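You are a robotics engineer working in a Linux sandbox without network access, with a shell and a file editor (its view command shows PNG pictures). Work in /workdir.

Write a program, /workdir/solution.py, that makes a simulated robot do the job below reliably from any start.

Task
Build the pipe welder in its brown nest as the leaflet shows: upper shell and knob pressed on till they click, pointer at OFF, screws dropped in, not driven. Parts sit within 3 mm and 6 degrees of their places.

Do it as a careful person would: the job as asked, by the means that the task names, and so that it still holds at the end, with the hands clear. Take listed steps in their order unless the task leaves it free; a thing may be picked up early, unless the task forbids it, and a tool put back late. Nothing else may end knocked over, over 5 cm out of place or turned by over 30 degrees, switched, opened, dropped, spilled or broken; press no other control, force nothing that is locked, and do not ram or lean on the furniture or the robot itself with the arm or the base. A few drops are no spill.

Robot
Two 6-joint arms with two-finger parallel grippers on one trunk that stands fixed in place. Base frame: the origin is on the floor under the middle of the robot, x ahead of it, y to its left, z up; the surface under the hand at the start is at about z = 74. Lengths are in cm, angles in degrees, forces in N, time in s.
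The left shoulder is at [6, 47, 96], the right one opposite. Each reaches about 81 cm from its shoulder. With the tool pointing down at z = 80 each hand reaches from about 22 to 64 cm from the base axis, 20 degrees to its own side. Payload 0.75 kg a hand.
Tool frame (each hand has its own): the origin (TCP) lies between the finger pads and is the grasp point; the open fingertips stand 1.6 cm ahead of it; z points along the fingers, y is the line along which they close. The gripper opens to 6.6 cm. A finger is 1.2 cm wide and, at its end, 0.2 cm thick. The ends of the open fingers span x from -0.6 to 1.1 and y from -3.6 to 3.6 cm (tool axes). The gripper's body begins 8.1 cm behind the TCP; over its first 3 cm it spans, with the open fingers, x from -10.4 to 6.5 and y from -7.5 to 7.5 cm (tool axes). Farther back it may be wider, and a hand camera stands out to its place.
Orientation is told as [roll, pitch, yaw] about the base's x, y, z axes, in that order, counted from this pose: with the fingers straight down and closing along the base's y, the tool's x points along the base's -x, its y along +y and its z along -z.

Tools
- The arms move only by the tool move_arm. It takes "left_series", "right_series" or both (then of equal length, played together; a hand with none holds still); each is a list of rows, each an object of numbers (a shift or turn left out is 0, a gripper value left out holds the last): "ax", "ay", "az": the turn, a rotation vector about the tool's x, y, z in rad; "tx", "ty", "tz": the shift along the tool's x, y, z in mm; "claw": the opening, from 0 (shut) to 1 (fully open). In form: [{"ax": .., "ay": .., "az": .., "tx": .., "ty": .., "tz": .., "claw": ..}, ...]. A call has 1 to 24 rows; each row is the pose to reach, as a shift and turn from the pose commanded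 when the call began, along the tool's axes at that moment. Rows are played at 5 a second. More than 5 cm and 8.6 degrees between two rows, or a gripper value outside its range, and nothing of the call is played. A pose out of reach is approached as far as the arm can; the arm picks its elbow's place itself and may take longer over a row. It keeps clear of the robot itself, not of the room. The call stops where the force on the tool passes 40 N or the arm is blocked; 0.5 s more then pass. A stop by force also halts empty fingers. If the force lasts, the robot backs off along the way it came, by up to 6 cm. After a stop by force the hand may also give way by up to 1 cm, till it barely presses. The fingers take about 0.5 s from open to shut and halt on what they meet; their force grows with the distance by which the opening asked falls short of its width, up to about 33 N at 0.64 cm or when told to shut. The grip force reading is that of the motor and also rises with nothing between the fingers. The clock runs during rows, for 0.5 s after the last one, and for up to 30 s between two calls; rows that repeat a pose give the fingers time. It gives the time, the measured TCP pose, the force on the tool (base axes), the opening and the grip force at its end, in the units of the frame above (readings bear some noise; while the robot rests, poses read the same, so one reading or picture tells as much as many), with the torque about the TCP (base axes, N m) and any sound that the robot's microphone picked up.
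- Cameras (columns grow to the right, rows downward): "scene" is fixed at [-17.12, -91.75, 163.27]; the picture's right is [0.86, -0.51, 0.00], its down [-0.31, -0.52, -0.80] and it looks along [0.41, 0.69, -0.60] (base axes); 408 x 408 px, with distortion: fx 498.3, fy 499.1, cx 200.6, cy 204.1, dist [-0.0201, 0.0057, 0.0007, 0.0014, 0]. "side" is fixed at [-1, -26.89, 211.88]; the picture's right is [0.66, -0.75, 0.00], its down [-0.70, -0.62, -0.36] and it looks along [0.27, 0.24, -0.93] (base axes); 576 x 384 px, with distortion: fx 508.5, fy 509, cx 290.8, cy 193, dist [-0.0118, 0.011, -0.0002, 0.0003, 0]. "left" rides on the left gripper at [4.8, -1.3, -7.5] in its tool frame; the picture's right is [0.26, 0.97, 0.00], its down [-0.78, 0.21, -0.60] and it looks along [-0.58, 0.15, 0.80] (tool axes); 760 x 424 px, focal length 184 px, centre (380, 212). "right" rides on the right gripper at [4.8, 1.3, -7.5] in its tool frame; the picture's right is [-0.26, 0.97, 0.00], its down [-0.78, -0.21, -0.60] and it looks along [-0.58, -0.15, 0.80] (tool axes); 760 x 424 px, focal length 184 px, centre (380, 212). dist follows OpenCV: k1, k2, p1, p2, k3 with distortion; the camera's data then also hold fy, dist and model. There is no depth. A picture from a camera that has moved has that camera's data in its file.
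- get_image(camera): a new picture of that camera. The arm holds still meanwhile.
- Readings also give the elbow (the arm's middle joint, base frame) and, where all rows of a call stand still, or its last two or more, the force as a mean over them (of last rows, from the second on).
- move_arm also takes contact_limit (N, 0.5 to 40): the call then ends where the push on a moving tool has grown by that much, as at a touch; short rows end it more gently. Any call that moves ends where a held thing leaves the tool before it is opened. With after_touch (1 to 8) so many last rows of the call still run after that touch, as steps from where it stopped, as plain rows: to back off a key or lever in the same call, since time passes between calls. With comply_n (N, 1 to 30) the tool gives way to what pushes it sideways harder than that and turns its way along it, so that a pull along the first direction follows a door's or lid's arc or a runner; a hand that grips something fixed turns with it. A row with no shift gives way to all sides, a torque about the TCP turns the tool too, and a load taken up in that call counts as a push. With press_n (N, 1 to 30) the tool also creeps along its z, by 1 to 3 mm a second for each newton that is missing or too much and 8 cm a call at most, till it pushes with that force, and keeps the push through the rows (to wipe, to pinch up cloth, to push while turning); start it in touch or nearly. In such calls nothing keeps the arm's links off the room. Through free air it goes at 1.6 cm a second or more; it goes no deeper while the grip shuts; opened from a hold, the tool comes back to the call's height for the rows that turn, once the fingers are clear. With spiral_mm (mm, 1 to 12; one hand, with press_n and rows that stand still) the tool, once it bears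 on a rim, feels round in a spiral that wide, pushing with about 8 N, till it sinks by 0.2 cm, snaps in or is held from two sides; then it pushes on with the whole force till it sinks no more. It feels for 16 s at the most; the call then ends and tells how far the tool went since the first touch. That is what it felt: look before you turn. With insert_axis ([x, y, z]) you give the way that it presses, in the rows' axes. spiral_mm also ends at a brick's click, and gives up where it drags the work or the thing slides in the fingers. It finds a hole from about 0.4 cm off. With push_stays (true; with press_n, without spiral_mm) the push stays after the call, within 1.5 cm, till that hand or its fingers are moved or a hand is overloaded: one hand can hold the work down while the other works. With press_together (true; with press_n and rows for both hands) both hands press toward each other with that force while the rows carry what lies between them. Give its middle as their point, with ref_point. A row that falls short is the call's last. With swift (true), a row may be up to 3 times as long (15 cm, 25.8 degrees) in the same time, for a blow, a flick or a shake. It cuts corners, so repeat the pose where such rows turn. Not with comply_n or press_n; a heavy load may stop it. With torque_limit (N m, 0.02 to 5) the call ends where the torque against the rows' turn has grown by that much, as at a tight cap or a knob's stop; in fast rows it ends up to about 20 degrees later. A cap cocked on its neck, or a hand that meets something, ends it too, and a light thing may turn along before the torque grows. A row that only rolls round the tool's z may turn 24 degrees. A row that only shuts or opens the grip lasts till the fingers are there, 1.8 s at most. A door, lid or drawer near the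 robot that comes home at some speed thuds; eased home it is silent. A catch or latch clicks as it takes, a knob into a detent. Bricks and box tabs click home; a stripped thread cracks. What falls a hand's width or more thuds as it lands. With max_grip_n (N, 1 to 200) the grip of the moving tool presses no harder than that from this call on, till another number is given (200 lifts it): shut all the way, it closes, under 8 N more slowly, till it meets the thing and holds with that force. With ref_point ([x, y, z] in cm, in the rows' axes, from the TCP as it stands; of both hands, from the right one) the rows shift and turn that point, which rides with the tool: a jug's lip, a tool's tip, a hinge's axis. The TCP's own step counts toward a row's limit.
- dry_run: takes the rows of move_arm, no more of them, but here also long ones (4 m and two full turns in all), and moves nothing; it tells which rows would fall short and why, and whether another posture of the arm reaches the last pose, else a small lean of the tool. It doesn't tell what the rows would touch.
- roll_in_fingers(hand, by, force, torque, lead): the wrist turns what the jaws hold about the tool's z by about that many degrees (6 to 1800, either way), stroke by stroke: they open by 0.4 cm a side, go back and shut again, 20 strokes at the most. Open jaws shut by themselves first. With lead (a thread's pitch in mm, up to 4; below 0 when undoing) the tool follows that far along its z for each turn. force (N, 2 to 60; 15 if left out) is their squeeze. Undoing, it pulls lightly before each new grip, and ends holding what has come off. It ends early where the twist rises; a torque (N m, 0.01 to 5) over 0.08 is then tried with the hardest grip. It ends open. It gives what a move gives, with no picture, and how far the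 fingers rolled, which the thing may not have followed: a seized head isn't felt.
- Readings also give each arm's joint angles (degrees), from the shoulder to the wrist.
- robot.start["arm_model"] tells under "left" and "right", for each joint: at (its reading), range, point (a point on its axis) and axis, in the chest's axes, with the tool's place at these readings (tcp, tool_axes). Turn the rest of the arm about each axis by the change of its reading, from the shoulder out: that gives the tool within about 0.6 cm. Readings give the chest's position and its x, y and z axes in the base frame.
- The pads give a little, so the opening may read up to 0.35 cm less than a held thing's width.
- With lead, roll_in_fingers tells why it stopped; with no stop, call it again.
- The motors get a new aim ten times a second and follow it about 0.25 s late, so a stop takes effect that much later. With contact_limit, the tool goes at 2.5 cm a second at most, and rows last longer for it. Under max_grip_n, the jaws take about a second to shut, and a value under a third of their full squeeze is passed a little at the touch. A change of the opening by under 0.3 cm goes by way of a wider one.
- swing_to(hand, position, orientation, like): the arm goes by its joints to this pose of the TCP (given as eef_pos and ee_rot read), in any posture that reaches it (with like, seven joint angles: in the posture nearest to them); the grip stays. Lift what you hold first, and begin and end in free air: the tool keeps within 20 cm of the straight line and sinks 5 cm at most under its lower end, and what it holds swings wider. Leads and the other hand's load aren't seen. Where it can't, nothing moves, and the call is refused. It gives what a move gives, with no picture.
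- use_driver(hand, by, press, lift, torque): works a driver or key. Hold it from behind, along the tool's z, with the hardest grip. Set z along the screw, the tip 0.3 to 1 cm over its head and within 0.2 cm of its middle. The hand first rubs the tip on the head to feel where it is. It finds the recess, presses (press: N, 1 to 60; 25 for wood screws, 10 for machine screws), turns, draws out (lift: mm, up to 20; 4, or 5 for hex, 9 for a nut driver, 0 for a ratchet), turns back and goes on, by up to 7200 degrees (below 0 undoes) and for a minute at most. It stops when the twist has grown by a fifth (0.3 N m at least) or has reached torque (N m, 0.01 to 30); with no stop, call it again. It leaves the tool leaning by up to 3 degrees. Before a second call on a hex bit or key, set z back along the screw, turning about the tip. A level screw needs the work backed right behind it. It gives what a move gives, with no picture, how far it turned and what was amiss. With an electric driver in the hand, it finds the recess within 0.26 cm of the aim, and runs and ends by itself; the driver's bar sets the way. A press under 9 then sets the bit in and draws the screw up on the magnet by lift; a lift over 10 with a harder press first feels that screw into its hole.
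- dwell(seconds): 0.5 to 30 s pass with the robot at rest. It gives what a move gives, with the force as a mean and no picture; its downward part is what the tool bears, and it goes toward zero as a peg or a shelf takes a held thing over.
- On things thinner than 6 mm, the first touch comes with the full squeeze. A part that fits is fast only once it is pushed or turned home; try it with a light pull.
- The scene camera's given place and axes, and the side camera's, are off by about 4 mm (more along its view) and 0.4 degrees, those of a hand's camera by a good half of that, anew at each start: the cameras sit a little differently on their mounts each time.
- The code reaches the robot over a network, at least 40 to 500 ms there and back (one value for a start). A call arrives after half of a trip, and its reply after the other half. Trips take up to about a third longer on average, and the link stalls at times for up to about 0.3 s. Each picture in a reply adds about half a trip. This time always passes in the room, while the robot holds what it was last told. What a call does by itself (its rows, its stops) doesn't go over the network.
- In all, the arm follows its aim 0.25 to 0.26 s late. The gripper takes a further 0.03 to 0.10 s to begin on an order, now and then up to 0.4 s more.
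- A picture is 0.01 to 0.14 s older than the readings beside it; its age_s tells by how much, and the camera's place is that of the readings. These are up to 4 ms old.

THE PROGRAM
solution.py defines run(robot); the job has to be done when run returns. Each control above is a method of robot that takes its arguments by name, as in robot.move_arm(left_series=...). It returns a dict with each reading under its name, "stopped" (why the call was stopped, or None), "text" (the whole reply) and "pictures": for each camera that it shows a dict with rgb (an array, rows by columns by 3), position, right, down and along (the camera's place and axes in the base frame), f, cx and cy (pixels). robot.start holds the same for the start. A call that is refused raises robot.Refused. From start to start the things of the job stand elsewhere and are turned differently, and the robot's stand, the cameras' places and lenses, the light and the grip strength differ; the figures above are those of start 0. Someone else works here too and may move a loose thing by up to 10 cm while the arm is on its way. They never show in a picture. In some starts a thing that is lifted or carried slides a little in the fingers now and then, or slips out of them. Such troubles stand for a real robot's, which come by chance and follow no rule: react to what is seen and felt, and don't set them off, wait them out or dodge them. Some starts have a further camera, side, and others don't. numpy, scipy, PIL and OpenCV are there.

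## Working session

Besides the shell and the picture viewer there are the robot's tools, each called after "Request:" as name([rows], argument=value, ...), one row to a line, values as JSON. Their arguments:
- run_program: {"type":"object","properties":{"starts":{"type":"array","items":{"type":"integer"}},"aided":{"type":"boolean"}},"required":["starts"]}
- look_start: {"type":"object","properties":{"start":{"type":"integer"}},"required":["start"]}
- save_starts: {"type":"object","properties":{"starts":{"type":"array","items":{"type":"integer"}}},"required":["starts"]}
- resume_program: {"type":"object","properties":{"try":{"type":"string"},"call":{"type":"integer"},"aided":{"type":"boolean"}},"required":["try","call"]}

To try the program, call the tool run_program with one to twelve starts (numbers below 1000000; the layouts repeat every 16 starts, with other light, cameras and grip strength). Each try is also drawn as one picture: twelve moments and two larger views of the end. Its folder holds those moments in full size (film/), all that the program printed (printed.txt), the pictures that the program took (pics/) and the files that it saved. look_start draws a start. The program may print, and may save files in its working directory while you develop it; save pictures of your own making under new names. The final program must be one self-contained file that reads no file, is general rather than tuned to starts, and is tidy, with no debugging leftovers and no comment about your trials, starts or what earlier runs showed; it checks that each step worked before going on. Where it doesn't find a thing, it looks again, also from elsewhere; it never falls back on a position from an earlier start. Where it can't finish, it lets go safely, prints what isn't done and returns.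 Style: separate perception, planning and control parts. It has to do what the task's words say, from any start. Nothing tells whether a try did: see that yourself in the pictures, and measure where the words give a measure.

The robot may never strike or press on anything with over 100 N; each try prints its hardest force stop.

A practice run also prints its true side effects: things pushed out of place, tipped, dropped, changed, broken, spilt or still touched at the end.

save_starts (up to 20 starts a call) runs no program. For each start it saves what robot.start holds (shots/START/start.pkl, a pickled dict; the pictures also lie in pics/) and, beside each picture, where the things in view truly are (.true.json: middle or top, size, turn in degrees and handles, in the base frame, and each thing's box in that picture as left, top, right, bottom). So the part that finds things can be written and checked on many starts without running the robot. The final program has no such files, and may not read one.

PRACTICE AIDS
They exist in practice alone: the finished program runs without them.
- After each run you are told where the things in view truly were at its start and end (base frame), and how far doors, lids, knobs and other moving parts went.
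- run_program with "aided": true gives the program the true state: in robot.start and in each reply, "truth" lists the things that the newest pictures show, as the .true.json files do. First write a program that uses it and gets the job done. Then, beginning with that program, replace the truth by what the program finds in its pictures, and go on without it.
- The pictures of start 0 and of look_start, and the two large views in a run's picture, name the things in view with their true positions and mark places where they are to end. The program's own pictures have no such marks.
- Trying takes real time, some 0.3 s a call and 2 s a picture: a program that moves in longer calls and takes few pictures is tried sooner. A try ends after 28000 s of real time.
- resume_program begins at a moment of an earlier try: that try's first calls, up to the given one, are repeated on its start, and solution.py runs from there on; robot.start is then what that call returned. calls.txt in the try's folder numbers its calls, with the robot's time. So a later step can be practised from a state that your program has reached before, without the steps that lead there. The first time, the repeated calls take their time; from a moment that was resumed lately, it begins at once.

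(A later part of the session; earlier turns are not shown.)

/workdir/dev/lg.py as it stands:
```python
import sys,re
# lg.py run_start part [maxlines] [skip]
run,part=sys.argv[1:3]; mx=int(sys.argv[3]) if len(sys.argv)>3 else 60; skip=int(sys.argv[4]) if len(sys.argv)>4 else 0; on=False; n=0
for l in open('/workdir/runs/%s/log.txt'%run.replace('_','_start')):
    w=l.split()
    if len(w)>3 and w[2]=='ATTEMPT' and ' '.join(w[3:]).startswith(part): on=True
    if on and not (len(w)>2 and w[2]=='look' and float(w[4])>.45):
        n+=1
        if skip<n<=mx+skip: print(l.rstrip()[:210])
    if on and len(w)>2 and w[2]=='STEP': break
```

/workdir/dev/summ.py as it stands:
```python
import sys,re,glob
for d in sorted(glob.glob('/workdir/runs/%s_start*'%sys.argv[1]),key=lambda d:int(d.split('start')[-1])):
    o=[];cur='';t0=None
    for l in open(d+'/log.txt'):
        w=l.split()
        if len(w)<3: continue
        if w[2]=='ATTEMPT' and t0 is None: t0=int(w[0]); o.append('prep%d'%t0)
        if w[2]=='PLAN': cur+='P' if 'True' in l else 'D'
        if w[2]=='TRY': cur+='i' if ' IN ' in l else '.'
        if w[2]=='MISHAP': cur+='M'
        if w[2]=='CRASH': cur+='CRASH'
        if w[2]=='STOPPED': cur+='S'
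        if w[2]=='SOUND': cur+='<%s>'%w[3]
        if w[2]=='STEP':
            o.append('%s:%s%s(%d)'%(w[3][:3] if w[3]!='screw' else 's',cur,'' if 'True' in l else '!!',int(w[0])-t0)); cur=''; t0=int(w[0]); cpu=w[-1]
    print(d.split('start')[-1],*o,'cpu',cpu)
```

Request:
run_program(starts=[44,45,46,47,48,49,50,51,52,53,54,55], aided=true)

```text
start 44: the program ran to its end; ended at 1955 s after 1296 calls; force stops 0; side effects: none; picture: runs/029_start44/film.png
truly, at the start (base frame, cm): lower shell middle [35.7, 19.0, 74.9], turned -14.0 degrees; heater unit middle [53.4, 19.8, 76.1], turned -57.0 degrees; green indicator middle [47.7, -31.6, 76.2], turned -90.0 degrees; red indicator middle [47.7, -36.2, 76.2], turned -90.0 degrees; lamp keeper middle [61.0, -21.6, 74.6], turned -46.0 degrees; shaft bush middle [37.7, -49.6, 74.6], turned 154.0 degrees; dial thermostat middle [30.5, -24.9, 76.1], turned 86.0 degrees; terminal block middle [60.8, -3.3, 75.0], turned -87.0 degrees; blue capacitor middle [31.8, -20.4, 75.0], turned 176.0 degrees; rocker switch middle [30.8, 0.0, 74.8], turned -56.0 degrees; mains inlet middle [57.1, -27.5, 74.7], turned 75.0 degrees; mica shield middle [58.4, -43.0, 76.0], turned -90.0 degrees; upper shell middle [37.1, -39.5, 74.9], turned -88.0 degrees; pointer knob middle [52.4, -43.5, 75.4], turned 83.0 degrees
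truly, at the end (base frame, cm): lower shell middle [44.2, -16.2, 75.9], turned -90.0 degrees; heater unit middle [47.1, -1.4, 76.9], turned -90.0 degrees; lamp keeper middle [47.0, -12.4, 76.5], turned -95.0 degrees; shaft bush middle [41.4, -11.4, 77.5], turned -159.0 degrees; dial thermostat middle [41.9, -11.3, 77.5], turned -90.0 degrees; terminal block middle [46.9, -15.7, 76.4], turned -90.0 degrees; blue capacitor middle [46.9, -17.5, 76.4], turned -90.0 degrees; rocker switch middle [48.4, -19.7, 77.0], turned -1.0 degrees; mains inlet middle [46.6, -22.9, 77.0], turned -91.0 degrees; mica shield middle [47.0, -10.4, 76.8], turned -90.0 degrees; shell screw middle [35.9, -11.8, 74.7], turned 94.0 degrees; upper shell middle [44.2, -16.2, 77.9], turned -90.0 degrees; pointer knob middle [41.4, -11.3, 79.7], turned -89.0 degrees; black test lead middle [38.7, -62.6, 74.2]; black test plug middle [52.1, -60.0, 74.6], turned -90.0 degrees; green test lead middle [38.7, -73.4, 74.2]
bad ['screw 1', 'screw 4']

start 45: the program ran to its end; ended at 2200 s after 1328 calls; force stops 0; side effects: none; picture: runs/029_start45/film.png
truly, at the start (base frame, cm): lower shell middle [30.4, 42.9, 74.9], turned 162.0 degrees; heater unit middle [47.2, 28.9, 76.3], turned 77.0 degrees; green indicator middle [42.7, -16.6, 76.2], turned -90.0 degrees; red indicator middle [42.7, -21.2, 76.2], turned -90.0 degrees; lamp keeper middle [55.6, -32.9, 75.2], turned 13.0 degrees; shaft bush middle [57.9, -19.0, 74.6], turned 93.0 degrees; dial thermostat middle [32.4, -34.1, 76.1], turned 49.0 degrees; terminal block middle [61.2, -19.9, 75.0], turned 91.0 degrees; blue capacitor middle [42.4, -12.2, 74.4], turned 8.0 degrees; rocker switch middle [62.0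, -27.0, 74.8], turned -98.0 degrees; mains inlet middle [57.6, -28.5, 75.1], turned -94.0 degrees; mica shield middle [53.4, -28.0, 76.0], turned -90.0 degrees; upper shell middle [27.0, -22.9, 74.9], turned -91.0 degrees; pointer knob middle [40.3, -30.1, 75.4], turned 73.0 degrees; white test plug middle [47.1, -66.6, 74.6], turned -90.0 degrees; green test plug middle [47.1, -61.0, 74.6], turned -90.0 degrees
truly, at the end (base frame, cm): lower shell middle [39.2, -1.2, 75.9], turned -91.0 degrees; heater unit middle [42.0, 13.7, 76.9], turned -90.0 degrees; lamp keeper middle [42.0, 2.6, 76.5], turned 87.0 degrees; shaft bush middle [36.4, 3.7, 77.5], turned -41.0 degrees; dial thermostat middle [37.0, 3.7, 77.5], turned -90.0 degrees; terminal block middle [41.9, -0.6, 76.4], turned 90.0 degrees; blue capacitor middle [41.8, -2.5, 76.4], turned -91.0 degrees; rocker switch middle [43.3, -4.7, 77.0], turned -1.0 degrees; mains inlet middle [41.6, -7.8, 77.0], turned -91.0 degrees; mica shield middle [42.1, 4.6, 76.8], turned -90.0 degrees; shell screw middle [40.0, 3.2, 79.0], turned -13.0 degrees; shell screw middle [34.8, 3.9, 79.0], turned 16.0 degrees; shell screw middle [35.0, -2.8, 75.2], turned -147.0 degrees; upper shell middle [39.2, -1.2, 77.9], turned -91.0 degrees; pointer knob middle [36.5, 3.7, 79.7], turned -90.0 degrees; black test lead middle [33.7, -47.6, 74.2]
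bad ['screw 2', 'late screw 4']

start 46: the program ran to its end; ended at 1911 s after 1388 calls; force stops 0; side effects: none; picture: runs/029_start46/film.png
truly, at the start (base frame, cm): lower shell middle [32.1, 30.4, 74.9], turned -65.0 degrees; heater unit middle [48.0, 28.2, 76.2], turned -69.0 degrees; green indicator middle [42.7, -26.6, 76.2], turned -90.0 degrees; red indicator middle [42.7, -31.2, 76.2], turned -90.0 degrees; lamp keeper middle [23.0, -15.8, 74.6], turned -85.0 degrees; shaft bush middle [39.7, -29.6, 75.2], turned -84.0 degrees; dial thermostat middle [44.2, -45.5, 76.1], turned -66.0 degrees; terminal block middle [56.1, -21.3, 75.0], turned 73.0 degrees; blue capacitor middle [52.7, -16.9, 75.0], turned -31.0 degrees; rocker switch middle [28.5, -14.2, 74.8], turned 149.0 degrees; mains inlet middle [22.5, -21.1, 74.8], turned 10.0 degrees; mica shield middle [53.4, -38.0, 76.0], turned -90.0 degrees; upper shell middle [30.2, -35.2, 74.9], turned -88.0 degrees; pointer knob middle [52.7, -42.1, 75.4], turned -23.0 degrees
truly, at the end (base frame, cm): lower shell middle [39.2, -11.3, 75.9], turned -90.0 degrees; heater unit middle [42.0, 3.7, 76.9], turned -90.0 degrees; lamp keeper middle [41.9, -7.4, 76.5], turned 86.0 degrees; dial thermostat middle [36.9, -6.4, 77.5], turned -90.0 degrees; terminal block middle [41.9, -10.6, 76.4], turned -90.0 degrees; rocker switch middle [43.4, -14.6, 77.0], turned 0.0 degrees; mains inlet middle [41.7, -17.8, 77.0], turned -90.0 degrees; mica shield middle [42.0, -5.4, 76.8], turned -90.0 degrees; shell screw middle [34.3, -5.0, 78.2], turned -149.0 degrees; shell screw middle [33.6, -13.5, 75.2], turned -72.0 degrees; upper shell middle [39.2, -11.3, 77.9], turned -90.0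 degrees; pointer knob middle [36.4, -6.4, 79.7], turned -90.0 degrees; black test lead middle [33.7, -57.6, 74.2]; black test plug middle [47.1, -55.0, 74.6], turned -90.0 degrees; green test lead middle [33.7, -68.4, 74.2]; black test plug middle [47.1, -60.2, 74.6], turned -90.0 degrees
bad ['screw 4', 'screw 5']

start 47: the program ran to its end; ended at 1767 s after 1156 calls; force stops 1, the hardest at 40 N; side effects: none; picture: runs/029_start47/film.png
truly, at the start (base frame, cm): lower shell middle [33.5, 28.4, 74.9], turned -77.0 degrees; heater unit middle [54.8, 29.2, 76.0], turned 164.0 degrees; green indicator middle [47.7, -21.6, 76.2], turned -90.0 degrees; red indicator middle [47.7, -26.2, 76.2], turned -90.0 degrees; lamp keeper middle [66.4, -33.3, 74.6], turned -67.0 degrees; shaft bush middle [58.8, -23.6, 75.2], turned -59.0 degrees; dial thermostat middle [56.0, -11.8, 76.1], turned -13.0 degrees; terminal block middle [68.9, -26.1, 75.0], turned -83.0 degrees; blue capacitor middle [29.6, 4.1, 75.0], turned -106.0 degrees; rocker switch middle [30.8, -2.7, 74.8], turned 149.0 degrees; mains inlet middle [27.5, -15.5, 74.8], turned -67.0 degrees; mica shield middle [58.4, -33.0, 76.0], turned -90.0 degrees; upper shell middle [34.9, -30.6, 74.9], turned 105.0 degrees; pointer knob middle [49.2, -34.2, 75.4], turned -5.0 degrees
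truly, at the end (base frame, cm): lower shell middle [44.2, -6.2, 75.9], turned -90.0 degrees; heater unit middle [47.0, 8.7, 76.9], turned -90.0 degrees; lamp keeper middle [47.0, -2.3, 76.5], turned -91.0 degrees; shaft bush middle [41.4, -1.2, 77.5], turned -68.0 degrees; dial thermostat middle [41.9, -1.2, 77.5], turned -90.0 degrees; terminal block middle [46.9, -5.6, 76.4], turned -91.0 degrees; blue capacitor middle [46.9, -7.4, 76.4], turned -90.0 degrees; rocker switch middle [48.4, -9.6, 77.0], turned -1.0 degrees; mica shield middle [47.0, -0.3, 76.8], turned -90.0 degrees; shell screw middle [39.4, 0.0, 78.2], turned -54.0 degrees; shell screw middle [39.9, -8.9, 75.2], turned 117.0 degrees; shell screw middle [40.0, -10.2, 75.2], turned 106.0 degrees; upper shell middle [44.2, -6.2, 77.9], turned -90.0 degrees; pointer knob middle [41.4, -1.2, 79.7], turned -91.0 degrees; black test lead middle [38.7, -52.6, 74.2]; green test lead middle [38.7, -63.4, 74.2]
bad ['screw 4', 'screw 5']

start 48: the program ran to its end; ended at 1628 s after 1000 calls; force stops 0; side effects: none; picture: runs/029_start48/film.png
truly, at the start (base frame, cm): lower shell middle [32.2, 34.4, 74.9], turned -92.0 degrees; heater unit middle [55.9, 24.5, 75.8], turned 88.0 degrees; red indicator middle [47.7, -26.2, 76.2], turned -90.0 degrees; lamp keeper middle [28.6, -10.1, 74.6], turned -45.0 degrees; shaft bush middle [42.8, -27.2, 74.6], turned -102.0 degrees; dial thermostat middle [55.0, -13.7, 76.1], turned -174.0 degrees; terminal block middle [63.6, -31.3, 75.0], turned 80.0 degrees; blue capacitor middle [35.0, -38.5, 75.0], turned -126.0 degrees; rocker switch middle [41.3, -18.4, 74.8], turned -116.0 degrees; mains inlet middle [60.5, -11.7, 74.8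], turned 171.0 degrees; mica shield middle [58.4, -33.0, 76.0], turned -90.0 degrees; upper shell middle [34.9, -28.7, 74.9], turned -90.0 degrees; pointer knob middle [52.2, -37.9, 75.4], turned 94.0 degrees; black test lead middle [38.7, -52.6, 74.2]; black test plug middle [52.1, -50.0, 74.6], turned -90.0 degrees; leaflet middle [74.7, 7.3, 87.3], turned -87.0 degrees
truly, at the end (base frame, cm): lower shell middle [44.2, -6.3, 75.9], turned -91.0 degrees; heater unit middle [47.1, 8.6, 76.9], turned -91.0 degrees; lamp keeper middle [47.0, -2.4, 76.5], turned -97.0 degrees; shaft bush middle [41.5, -1.3, 77.5], turned -11.0 degrees; dial thermostat middle [42.0, -1.3, 77.5], turned -91.0 degrees; terminal block middle [46.9, -5.7, 76.4], turned 89.0 degrees; blue capacitor middle [46.9, -7.6, 76.4], turned -90.0 degrees; rocker switch middle [48.3, -9.7, 77.0], turned -1.0 degrees; mains inlet middle [46.6, -12.9, 77.0], turned -90.0 degrees; shell screw middle [40.0, 5.0, 75.2], turned 175.0 degrees; shell screw middle [39.4, 0.0, 78.2], turned -47.0 degrees; upper shell middle [44.2, -6.3, 77.9], turned -90.0 degrees; pointer knob middle [41.5, -1.3, 79.7], turned -90.0 degrees; black test lead middle [38.7, -52.6, 74.2]; green test lead middle [38.7, -63.4, 74.2]; black test plug middle [52.1, -50.0, 74.6], turned -90.0 degrees
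bad ['screw 2', 'screw 5']

start 49: the program ran to its end; ended at 1309 s after 831 calls; force stops 0; side effects: none; picture: runs/029_start49/film.png
truly, at the start (base frame, cm): lower shell middle [31.7, 28.6, 74.9], turned -90.0 degrees; heater unit middle [48.3, 17.2, 75.8], turned -42.0 degrees; green indicator middle [42.7, -26.6, 76.2], turned -90.0 degrees; red indicator middle [42.7, -31.2, 76.2], turned -90.0 degrees; lamp keeper middle [31.9, -37.4, 74.6], turned -10.0 degrees; shaft bush middle [48.3, -24.5, 75.2], turned 22.0 degrees; dial thermostat middle [58.2, -8.1, 76.1], turned 19.0 degrees; terminal block middle [24.6, -11.0, 75.0], turned -118.0 degrees; blue capacitor middle [58.0, -38.3, 74.4], turned -12.0 degrees; rocker switch middle [64.6, -31.5, 74.8], turned -14.0 degrees; mains inlet middle [49.8, -28.5, 75.4], turned 2.0 degrees; mica shield middle [53.4, -38.0, 76.0], turned -90.0 degrees; upper shell middle [28.5, -25.6, 74.9], turned 85.0 degrees; pointer knob middle [45.1, -35.5, 75.4], turned -10.0 degrees
truly, at the end (base frame, cm): lower shell middle [39.2, -11.2, 75.9], turned -90.0 degrees; heater unit middle [42.1, 3.7, 76.9], turned -90.0 degrees; lamp keeper middle [42.0, -7.3, 76.5], turned -93.0 degrees; shaft bush middle [36.4, -6.3, 77.5], turned 52.0 degrees; dial thermostat middle [36.9, -6.3, 77.5], turned -90.0 degrees; terminal block middle [41.9, -10.6, 76.4], turned 91.0 degrees; blue capacitor middle [41.9, -12.5, 76.4], turned -89.0 degrees; rocker switch middle [43.4, -14.6, 77.0], turned 0.0 degrees; mains inlet middle [41.7, -17.8, 77.0], turned -90.0 degrees; mica shield middle [41.9, -5.4, 76.8], turned -90.0 degrees; shell screw middle [44.1, -6.5, 78.2], turned -89.0 degrees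; shell screw middle [39.4, -6.1, 78.2], turned -103.0 degrees; shell screw middle [34.3, -5.1, 78.2], turned -157.0 degrees; shell screw middle [34.2, -7.9, 78.2], turned -91.0 degrees; shell screw middle [42.7, -16.5, 78.2], turned -105.0 degrees; upper shell middle [39.2, -11.2, 77.9], turned -90.0 degrees
bad []

start 50: the program ran to its end; ended at 1280 s after 805 calls; force stops 0; side effects: none; picture: runs/029_start50/film.png
truly, at the start (base frame, cm): lower shell middle [30.3, 34.2, 74.9], turned -156.0 degrees; heater unit middle [45.8, 12.2, 75.8], turned 0.0 degrees; green indicator middle [42.7, -26.6, 76.2], turned -90.0 degrees; red indicator middle [42.7, -31.2, 76.2], turned -90.0 degrees; lamp keeper middle [63.0, -34.9, 74.6], turned -105.0 degrees; shaft bush middle [35.9, -23.2, 74.6], turned 17.0 degrees; dial thermostat middle [50.8, -29.1, 76.7], turned 13.0 degrees; terminal block middle [56.3, -20.1, 75.0], turned 28.0 degrees; blue capacitor middle [47.9, -0.7, 75.0], turned -85.0 degrees; rocker switch middle [38.4, -27.8, 74.8], turned -172.0 degrees; mains inlet middle [67.7, -32.4, 74.8], turned -8.0 degrees; mica shield middle [53.4, -38.0, 76.0], turned -90.0 degrees; upper shell middle [28.2, -34.4, 74.9], turned -103.0 degrees; pointer knob middle [47.5, -36.8, 75.4], turned 108.0 degrees
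truly, at the end (base frame, cm): lower shell middle [39.2, -11.2, 75.9], turned -90.0 degrees; heater unit middle [41.9, 3.7, 76.9], turned -90.0 degrees; lamp keeper middle [42.0, -7.3, 76.5], turned -91.0 degrees; shaft bush middle [36.4, -6.3, 77.5], turned 40.0 degrees; terminal block middle [41.9, -10.6, 76.4], turned -90.0 degrees; blue capacitor middle [41.9, -12.4, 76.4], turned 90.0 degrees; rocker switch middle [43.4, -14.6, 77.0], turned -1.0 degrees; mains inlet middle [41.7, -17.8, 77.0], turned -91.0 degrees; mica shield middle [42.0, -5.3, 76.8], turned -90.0 degrees; shell screw middle [44.1, -6.5, 78.2], turned -90.0 degrees; shell screw middle [39.4, -6.1, 78.2], turned -103.0 degrees; shell screw middle [34.4, -4.9, 78.2], turned -152.0 degrees; shell screw middle [34.2, -7.8, 78.2], turned -117.0 degrees; shell screw middle [42.6, -16.5, 78.2], turned -102.0 degrees; upper shell middle [39.2, -11.2, 77.9], turned -90.0 degrees; pointer knob middle [36.4, -6.3, 79.7], turned -90.0 degrees
bad []

start 51: the program ran to its end; ended at 1430 s after 848 calls; force stops 0; side effects: none; picture: runs/029_start51/film.png
truly, at the start (base frame, cm): lower shell middle [30.7, 33.2, 74.9], turned -100.0 degrees; heater unit middle [48.4, 28.9, 76.0], turned 105.0 degrees; green indicator middle [42.7, -16.6, 76.2], turned -90.0 degrees; red indicator middle [42.7, -21.2, 76.2], turned -90.0 degrees; lamp keeper middle [23.2, -2.0, 74.6], turned -72.0 degrees; shaft bush middle [47.6, 6.2, 74.6], turned -27.0 degrees; dial thermostat middle [47.8, -22.5, 76.7], turned 51.0 degrees; terminal block middle [57.5, -6.9, 75.0], turned -38.0 degrees; blue capacitor middle [35.6, -29.9, 75.0], turned 140.0 degrees; rocker switch middle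 [65.0, -21.0, 74.8], turned -8.0 degrees; mains inlet middle [53.1, -10.1, 74.8], turned 12.0 degrees; mica shield middle [53.4, -28.0, 76.0], turned -90.0 degrees; upper shell middle [29.2, -17.6, 74.9], turned -100.0 degrees; pointer knob middle [44.6, -27.6, 75.4], turned -97.0 degrees; black test plug middle [47.1, -45.0, 74.6], turned -90.0 degrees; black test lead middle [33.7, -47.6, 74.2]
truly, at the end (base frame, cm): lower shell middle [39.2, -1.2, 75.9], turned -90.0 degrees; heater unit middle [41.9, 13.7, 76.9], turned -90.0 degrees; lamp keeper middle [42.0, 2.6, 76.5], turned 86.0 degrees; dial thermostat middle [36.8, 3.7, 77.5], turned -90.0 degrees; terminal block middle [41.8, -0.6, 76.4], turned -90.0 degrees; blue capacitor middle [41.9, -2.5, 76.4], turned -90.0 degrees; rocker switch middle [43.4, -4.7, 77.0], turned 0.0 degrees; mains inlet middle [41.7, -7.9, 77.0], turned -89.0 degrees; shell screw middle [44.1, 3.5, 78.2], turned -104.0 degrees; shell screw middle [39.3, 3.8, 78.2], turned -101.0 degrees; shell screw middle [34.2, 2.0, 78.2], turned -94.0 degrees; shell screw middle [42.6, -6.4, 78.2], turned -31.0 degrees; upper shell middle [39.2, -1.2, 77.9], turned -90.0 degrees; pointer knob middle [36.3, 3.7, 79.7], turned -90.0 degrees; black test lead middle [33.7, -47.6, 74.2]; green test lead middle [33.7, -58.4, 74.2]
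bad ['screw 3']

start 52: the program ran to its end; ended at 2089 s after 1299 calls; force stops 0; side effects: none; picture: runs/029_start52/film.png
truly, at the start (base frame, cm): lower shell middle [34.2, 28.8, 74.9], turned -173.0 degrees; heater unit middle [54.2, 30.2, 76.1], turned -12.0 degrees; green indicator middle [47.7, -26.6, 76.2], turned -90.0 degrees; red indicator middle [47.7, -31.2, 76.2], turned -90.0 degrees; lamp keeper middle [32.3, -11.8, 74.6], turned 73.0 degrees; shaft bush middle [52.4, -36.7, 75.2], turned -106.0 degrees; dial thermostat middle [54.1, -29.6, 76.7], turned 165.0 degrees; terminal block middle [54.1, -21.4, 75.0], turned -92.0 degrees; blue capacitor middle [66.3, -30.9, 75.0], turned -29.0 degrees; rocker switch middle [75.3, -32.4, 74.8], turned -171.0 degrees; mains inlet middle [43.3, -31.0, 74.8], turned 84.0 degrees; mica shield middle [58.4, -38.0, 76.0], turned -90.0 degrees; upper shell middle [34.1, -30.8, 74.9], turned -89.0 degrees; pointer knob middle [41.1, -42.7, 74.8], turned -174.0 degrees; leaflet middle [77.7, -7.0, 87.3], turned -90.0 degrees
truly, at the end (base frame, cm): lower shell middle [44.2, -11.2, 75.9], turned -90.0 degrees; heater unit middle [46.9, 3.7, 76.9], turned -90.0 degrees; lamp keeper middle [47.0, -7.3, 76.5], turned 87.0 degrees; shaft bush middle [41.4, -6.2, 77.5], turned -81.0 degrees; dial thermostat middle [41.9, -6.3, 77.5], turned -90.0 degrees; terminal block middle [46.9, -10.6, 76.4], turned -90.0 degrees; blue capacitor middle [46.9, -12.4, 76.4], turned 90.0 degrees; rocker switch middle [48.4, -14.6, 77.0], turned 0.0 degrees; mains inlet middle [46.7, -17.8, 77.0], turned -90.0 degrees; mica shield middle [46.9, -5.3, 76.8], turned -90.0 degrees; shell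 screw middle [42.2, -0.8, 75.2], turned -47.0 degrees; shell screw middle [32.7, -6.0, 74.2], turned 131.0 degrees; upper shell middle [44.2, -11.2, 77.9], turned -90.0 degrees; pointer knob middle [41.4, -6.3, 79.7], turned -90.0 degrees; black test lead middle [38.7, -57.6, 74.2]; green test lead middle [38.7, -68.4, 74.2]
bad ['screw 1', 'screw 2', 'screw 3']

start 53: the program ran to its end; ended at 1575 s after 946 calls; force stops 0; side effects: none; picture: runs/029_start53/film.png
truly, at the start (base frame, cm): lower shell middle [33.8, 26.1, 74.9], turned -101.0 degrees; heater unit middle [51.0, 22.3, 75.8], turned 10.0 degrees; green indicator middle [47.7, -26.6, 76.2], turned -90.0 degrees; red indicator middle [47.7, -31.2, 76.2], turned -90.0 degrees; lamp keeper middle [29.6, -16.1, 74.6], turned -95.0 degrees; shaft bush middle [55.4, -27.9, 75.2], turned -151.0 degrees; dial thermostat middle [31.3, -9.9, 76.1], turned -55.0 degrees; terminal block middle [51.6, -25.3, 75.6], turned 110.0 degrees; blue capacitor middle [53.4, -35.1, 75.6], turned 43.0 degrees; rocker switch middle [36.9, -42.8, 74.8], turned 31.0 degrees; mains inlet middle [49.1, -34.9, 75.4], turned -10.0 degrees; mica shield middle [58.4, -38.0, 76.0], turned -90.0 degrees; upper shell middle [32.7, -31.6, 74.9], turned -95.0 degrees; pointer knob middle [54.9, -44.3, 74.8], turned 65.0 degrees; leaflet middle [74.7, -0.1, 87.3], turned -83.0 degrees; black test lead middle [38.7, -57.6, 74.2]
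truly, at the end (base frame, cm): lower shell middle [44.2, -11.2, 75.9], turned -90.0 degrees; heater unit middle [47.0, 3.7, 76.9], turned -90.0 degrees; green indicator middle [47.7, -7.3, 76.5], turned -102.0 degrees; red indicator middle [46.3, -7.3, 76.5], turned -76.0 degrees; lamp keeper middle [47.0, -7.3, 76.5], turned -93.0 degrees; shaft bush middle [41.5, -6.3, 77.5], turned -122.0 degrees; dial thermostat middle [41.9, -6.3, 77.5], turned -90.0 degrees; terminal block middle [46.9, -10.6, 76.4], turned 90.0 degrees; blue capacitor middle [46.9, -12.5, 76.4], turned 90.0 degrees; rocker switch middle [48.4, -14.6, 77.0], turned -1.0 degrees; mains inlet middle [46.7, -17.8, 77.0], turned -89.0 degrees; mica shield middle [47.0, -5.4, 76.8], turned -90.0 degrees; shell screw middle [57.7, 0.5, 75.7], turned -90.0 degrees; shell screw middle [41.1, -4.7, 79.0], turned -84.0 degrees; upper shell middle [44.2, -11.2, 77.9], turned -90.0 degrees; pointer knob middle [41.4, -6.3, 79.7], turned -90.0 degrees
bad ['screw 1', 'screw 2', 'screw 3']

start 54: the program ran to its end; ended at 1479 s after 1101 calls; force stops 0; side effects: none; picture: runs/029_start54/film.png
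truly, at the start (base frame, cm): lower shell middle [31.3, 42.9, 74.9], turned 2.0 degrees; heater unit middle [54.7, 29.2, 75.8], turned 83.0 degrees; green indicator middle [42.7, -26.6, 76.2], turned -90.0 degrees; red indicator middle [42.7, -31.2, 76.2], turned -90.0 degrees; lamp keeper middle [50.4, -18.8, 74.6], turned 121.0 degrees; shaft bush middle [62.0, -29.9, 74.6], turned 126.0 degrees; dial thermostat middle [56.6, -18.9, 76.1], turned 59.0 degrees; terminal block middle [46.5, -29.4, 75.6], turned -26.0 degrees; blue capacitor middle [25.9, -22.7, 75.0], turned -132.0 degrees; rocker switch middle [43.2, -23.4, 75.2], turned -30.0 degrees; mains inlet middle [60.8, -34.4, 74.8], turned 5.0 degrees; mica shield middle [53.4, -38.0, 76.0], turned -90.0 degrees; upper shell middle [28.5, -33.3, 74.9], turned -87.0 degrees; pointer knob middle [33.3, -44.3, 74.8], turned -160.0 degrees; leaflet middle [70.6, -2.9, 87.3], turned -89.0 degrees
truly, at the end (base frame, cm): lower shell middle [39.2, -11.2, 75.9], turned -90.0 degrees; heater unit middle [42.0, 3.8, 76.9], turned -90.0 degrees; lamp keeper middle [42.0, -7.3, 76.5], turned 84.0 degrees; shaft bush middle [36.4, -6.3, 77.5], turned -99.0 degrees; dial thermostat middle [36.9, -6.3, 77.5], turned -90.0 degrees; terminal block middle [41.9, -10.6, 76.4], turned -90.0 degrees; blue capacitor middle [41.8, -12.4, 76.4], turned -90.0 degrees; rocker switch middle [41.7, -17.9, 77.0], turned -90.0 degrees; mains inlet middle [43.2, -14.6, 77.0], turned 0.0 degrees; mica shield middle [42.0, -5.3, 76.8], turned -90.0 degrees; shell screw middle [43.0, -6.4, 79.0], turned -73.0 degrees; shell screw middle [39.3, -6.0, 78.2], turned -105.0 degrees; shell screw middle [34.3, -5.0, 78.2], turned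 -150.0 degrees; shell screw middle [34.2, -7.9, 78.2], turned -89.0 degrees; shell screw middle [42.6, -16.5, 78.2], turned -104.0 degrees; upper shell middle [39.2, -11.2, 77.9], turned -90.0 degrees
bad []

start 55: the program ran to its end; ended at 1743 s after 1065 calls; force stops 0; side effects: none; picture: runs/029_start55/film.png
truly, at the start (base frame, cm): lower shell middle [32.3, 33.8, 74.9], turned -86.0 degrees; heater unit middle [54.5, 36.6, 75.9], turned 124.0 degrees; green indicator middle [47.7, -21.6, 76.2], turned -90.0 degrees; red indicator middle [47.7, -26.2, 76.2], turned -90.0 degrees; lamp keeper middle [31.1, -14.1, 74.6], turned 85.0 degrees; shaft bush middle [66.6, -35.8, 74.6], turned -168.0 degrees; dial thermostat middle [58.3, -14.0, 76.1], turned -2.0 degrees; terminal block middle [53.1, -37.1, 75.6], turned 117.0 degrees; blue capacitor middle [50.5, -32.0, 75.6], turned -141.0 degrees; rocker switch middle [28.7, -10.0, 74.8], turned -15.0 degrees; mains inlet middle [57.9, -29.7, 75.4], turned 157.0 degrees; mica shield middle [58.4, -33.0, 76.0], turned -90.0 degrees; upper shell middle [33.9, -27.6, 74.9], turned -85.0 degrees; pointer knob middle [43.6, -34.3, 75.1], turned -125.0 degrees
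truly, at the end (base frame, cm): lower shell middle [44.2, -6.2, 75.9], turned -90.0 degrees; heater unit middle [46.9, 8.8, 76.9], turned -89.0 degrees; lamp keeper middle [47.1, -2.3, 76.5], turned -95.0 degrees; shaft bush middle [41.4, -1.2, 77.5], turned -143.0 degrees; dial thermostat middle [41.9, -1.2, 77.5], turned -90.0 degrees; terminal block middle [46.9, -5.6, 76.4], turned -90.0 degrees; blue capacitor middle [46.9, -7.5, 76.4], turned -90.0 degrees; rocker switch middle [48.4, -9.6, 77.0], turned -1.0 degrees; mains inlet middle [46.7, -12.9, 77.0], turned -90.0 degrees; mica shield middle [47.0, -0.4, 76.8], turned -90.0 degrees; shell screw middle [39.4, 0.0, 78.2], turned -48.0 degrees; shell screw middle [39.8, -7.6, 75.2], turned -152.0 degrees; upper shell middle [44.2, -6.2, 77.9], turned -90.0 degrees; pointer knob middle [41.4, -1.2, 79.7], turned -89.0 degrees; black test lead middle [38.7, -52.6, 74.2]; green test lead middle [38.7, -63.4, 74.2]
bad ['screw 4', 'screw 5']
```

```bash
cd /workdir; python dev/summ.py 029 | cut -c1-260
```

```text
44 prep78 low:DPi(126) red:Pi(29) gre:Pi(27) lam:Pi(52) mic:P.i(58) dia:Pi(53) sha:Pii(62) ter:PMDPi(115) blu:Pi(53) roc:Pi(50) mai:DDPi(144) hea:Pi(60) upp:PiPiPiP.iPi<snap>(453) poi:Piii<snap>(92) s:MMMMMMM!!(68) s:P.i(53) s:P.i(46) s:P.i.....i..iSMPM!!(290)
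45 prep92 low:Pi(86) red:Pi(44) gre:Pi(39) lam:Pi(58) mic:P.i(74) dia:Pi(75) sha:DPi(114) ter:Pi(94) blu:DPi(105) roc:Pi(62) mai:Pi(56) hea:Pi(64) upp:Pi<snap>(71) poi:Pi<snap>(55) s:P.............i(223) s:Pii.........iiiMMMMMM!!(289) s:Pi.i..i.........iMiiii(
46 prep76 low:PMDPi(133) red:Pi(31) gre:Pi(31) lam:Pi(58) mic:P...i(69) dia:Pi(52) sha:Pi(40) ter:P.i(63) blu:Pi(58) roc:Pi(50) mai:Pi(47) hea:P..MPi(135) upp:PiPi<snap>(153) poi:Pi<snap>(39) s:P.i(48) s:P.i(48) s:P.iii(80) s:P...........i.iiiM.........i.MM!!(
47 prep78 low:Pi(72) red:Pi(40) gre:Pi(34) lam:Pi(60) mic:Pi(38) dia:P.i.i..MPi(206) sha:Pi(49) ter:P.ii(71) blu:Pi(50) roc:Pi(53) mai:Pi(44) hea:P..MSMPi(148) upp:Pi<snap>(94) poi:Pi<snap>(41) s:Pi(42) s:PSMP.iMM(107) s:Pi.......i(132) s:P...iMMM!!(238) s:P..
48 prep84 low:Pi(83) red:Pi(47) gre:Pi(35) lam:PMPi(113) mic:P.....i(112) dia:Pi(53) sha:Pi(48) ter:Pi(58) blu:Piii(91) roc:Pi(59) mai:Pi(56) hea:P.i(86) upp:Pi<snap>(71) poi:Pi<snap>(50) s:P....i(93) s:PMMMSMMMM!!(82) s:P.....i(104) s:P.i(58) s:P............M
49 prep77 low:DPi(131) red:Pi(32) gre:Pi(31) lam:Pi(52) mic:Pi(42) dia:DP.i(102) sha:Pi(47) ter:P...i(88) blu:DDP.i(163) roc:Pi(51) mai:Pi(44) hea:P.MPi(112) upp:Pi<snap>(60) poi:Pi<snap>(45) s:Pi(42) s:Pi(36) s:P..i(63) s:P..i(53) s:Pi(34) cpu 110.32
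50 prep82 low:Pi(88) red:Pi(38) gre:Pi(34) lam:Pi(50) mic:P.i(47) dia:P.i(75) sha:Pi(42) ter:Pi(47) blu:Pi(57) roc:Pi(53) mai:PMP.i(113) hea:Pi(56) upp:PiPi<snap>(178) poi:Pi<snap>(46) s:Pi(43) s:Pi(36) s:Pi(54) s:P..ii(79) s:P.i(56) cpu 96.55
51 prep83 low:PMPi(93) red:Pi(41) gre:Pi(31) lam:Pi(64) mic:P...i(90) dia:Pi(127) sha:Pi(53) ter:P....i(109) blu:Pi(58) roc:Pi(54) mai:Pi(56) hea:Pi(73) upp:P.i<snap>(65) poi:Pi<snap>(41) s:P.i(57) s:Pi(48) s:PSM!!(144) s:Pi(41) s:PSMPi(96) cpu 122.58
52 prep79 low:DPi(125) red:Pi(35) gre:Pi(27) lam:P.i(72) mic:P................M...i(274) dia:Pi(52) sha:Pi(47) ter:Pi(57) blu:P.i(72) roc:DPi(93) mai:P..ii(104) hea:P...MDP..MPi(315) upp:PiP.i<snap>(186) poi:Pi<snap>(44) s:MMMMMMM!!(78) s:MMMMMP.......MM!!(177
53 prep83 low:DMDPi(150) red:Pi(30) gre:Pi(36) lam:P.i(72) mic:P.i(52) dia:Pi(53) sha:PMPi(75) ter:Pi(46) blu:P..i(87) roc:Pi(59) mai:Pi(58) hea:Pi(79) upp:Pi<snap>(92) poi:PMPi<snap>(82) s:MMMMMMM!!(77) s:MMMMMMM!!(81) s:P...iP.i.....i..iiiiMMMMM!!(355) cpu 1
54 prep77 low:Pi(75) red:Pi(35) gre:Pi(30) lam:Pi(47) mic:Pi(36) dia:P.i(73) sha:Pi(45) ter:Pi(43) blu:Pi(46) roc:Pi(45) mai:P......MPi(176) hea:Pi(59) upp:Pi<snap>(63) poi:Pi<snap>(37) s:P............iiiiMiii(278) s:P....i(80) s:P...i(73) s:Pii.......i.i(127)
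55 prep87 low:Pi(81) red:Pi(37) gre:Pi(30) lam:P.i(70) mic:Pi(49) dia:Pi(59) sha:Pi(55) ter:P....i(111) blu:Pi(53) roc:Pi(56) mai:P.i(66) hea:Pi(55) upp:Pi<snap>(125) poi:Pi<snap>(52) s:Pi(47) s:P.i(60) s:P..i(61) s:P.....iiiMMM!!(306) s:P......MMM!!(275) cpu 
```

```bash
cd /workdir; python dev/lg.py 029_53 "screw 1" 45 | grep -v " look \|measure" | cut -c1-150; python dev/lg.py 029_48 "screw 2" 30 | grep -v " look \|measure" | cut -c1-150
```

```text
1054 c619 ATTEMPT screw 1 0
1054 c619 MISHAP no hand can take the screw 1 as it lies
1054 c619 ATTEMPT screw 1 1
1067 c625 standing screw 1 sc 0.7 q 0.10 sup 0.41 [-0.0 0.1 -0.1|0.0 -0.0 -0.0] True #118
1067 c625 MISHAP no hand can take the screw 1 as it lies
1067 c625 ATTEMPT screw 1 2
1080 c630 standing screw 1 sc 0.8 q 0.15 sup 0.46 [-0.2 0.3 0.1|-0.1 -0.0 0.0] True #119
1080 c630 MISHAP no hand can take the screw 1 as it lies
1080 c630 ATTEMPT screw 1 3
1093 c635 standing screw 1 sc 0.7 q 0.11 sup 0.46 [-0.2 0.2 0.0|-0.1 -0.0 0.0] True #120
1093 c635 MISHAP no hand can take the screw 1 as it lies
1093 c635 ATTEMPT screw 1 4
1106 c640 standing screw 1 sc 0.6 q 0.07 sup 0.37 [-0.1 0.1 -0.0|-0.0 0.0 0.0] True #121
1106 c640 MISHAP no hand can take the screw 1 as it lies
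1106 c640 ATTEMPT screw 1 5
1119 c645 standing screw 1 sc 0.7 q 0.10 sup 0.46 [-0.1 0.3 0.0|-0.1 -0.0 0.0] True #122
1119 c645 MISHAP no hand can take the screw 1 as it lies
1119 c645 ATTEMPT screw 1 6
1131 c650 standing screw 1 sc 0.6 q 0.09 sup 0.40 [-0.2 0.3 -0.0|-0.2 -0.1 0.0] True #123
1131 c650 MISHAP no hand can take the screw 1 as it lies
1131 c650 TRUTH screw 1 [-0.08 8.46 -2.55] yaw 0 tilt 0
1131 c650 STEP screw 1 False cpu 97.31
1139 c673 ATTEMPT screw 2 0
1139 c673 PLAN screw 2 left 0.55 24 0 True 13.64
1148 c678 near screw 2 2.35 [0.08 0.02 -0.07] 1.30
1150 c680 grip screw 2 0.32 30.80 1.10
1156 c684 rod 0.36 [-0.02 0.36] 0.72 0.18 #141
1156 c684 MISHAP the screw 2 has turned in the fingers
1156 c684 ATTEMPT screw 2 1
1158 c685 MISHAP the screw 2 has turned in the fingers
1158 c685 ATTEMPT screw 2 2
1159 c686 MISHAP the screw 2 has turned in the fingers
1159 c686 ATTEMPT screw 2 3
1181 c700 ATTEMPT screw 2 4
1197 c707 close screw 2 sc 0.2 q 0.40 sup 0.45 [6.4 3.6 11.7|-2.6 -99.2 -2.8] lean 90 #142
1197 c707 MISHAP no hand can take the screw 2 as it lies
1197 c707 ATTEMPT screw 2 5
1209 c712 close screw 2 sc 0.2 q 0.44 sup 0.49 [-0.2 0.2 0.0|0.0 0.0 0.0] lean 90 #143
1209 c712 MISHAP no hand can take the screw 2 as it lies
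1209 c712 ATTEMPT screw 2 6
1221 c717 close screw 2 sc 0.2 q 0.43 sup 0.54 [0.1 0.1 -0.0|0.0 0.0 1.0] lean 90 #144
1221 c717 MISHAP no hand can take the screw 2 as it lies
1221 c717 TRUTH screw 2 [-6.13 -4.40 -3.06] yaw -5 tilt 86
1221 c717 STEP screw 2 False cpu 106.92
```

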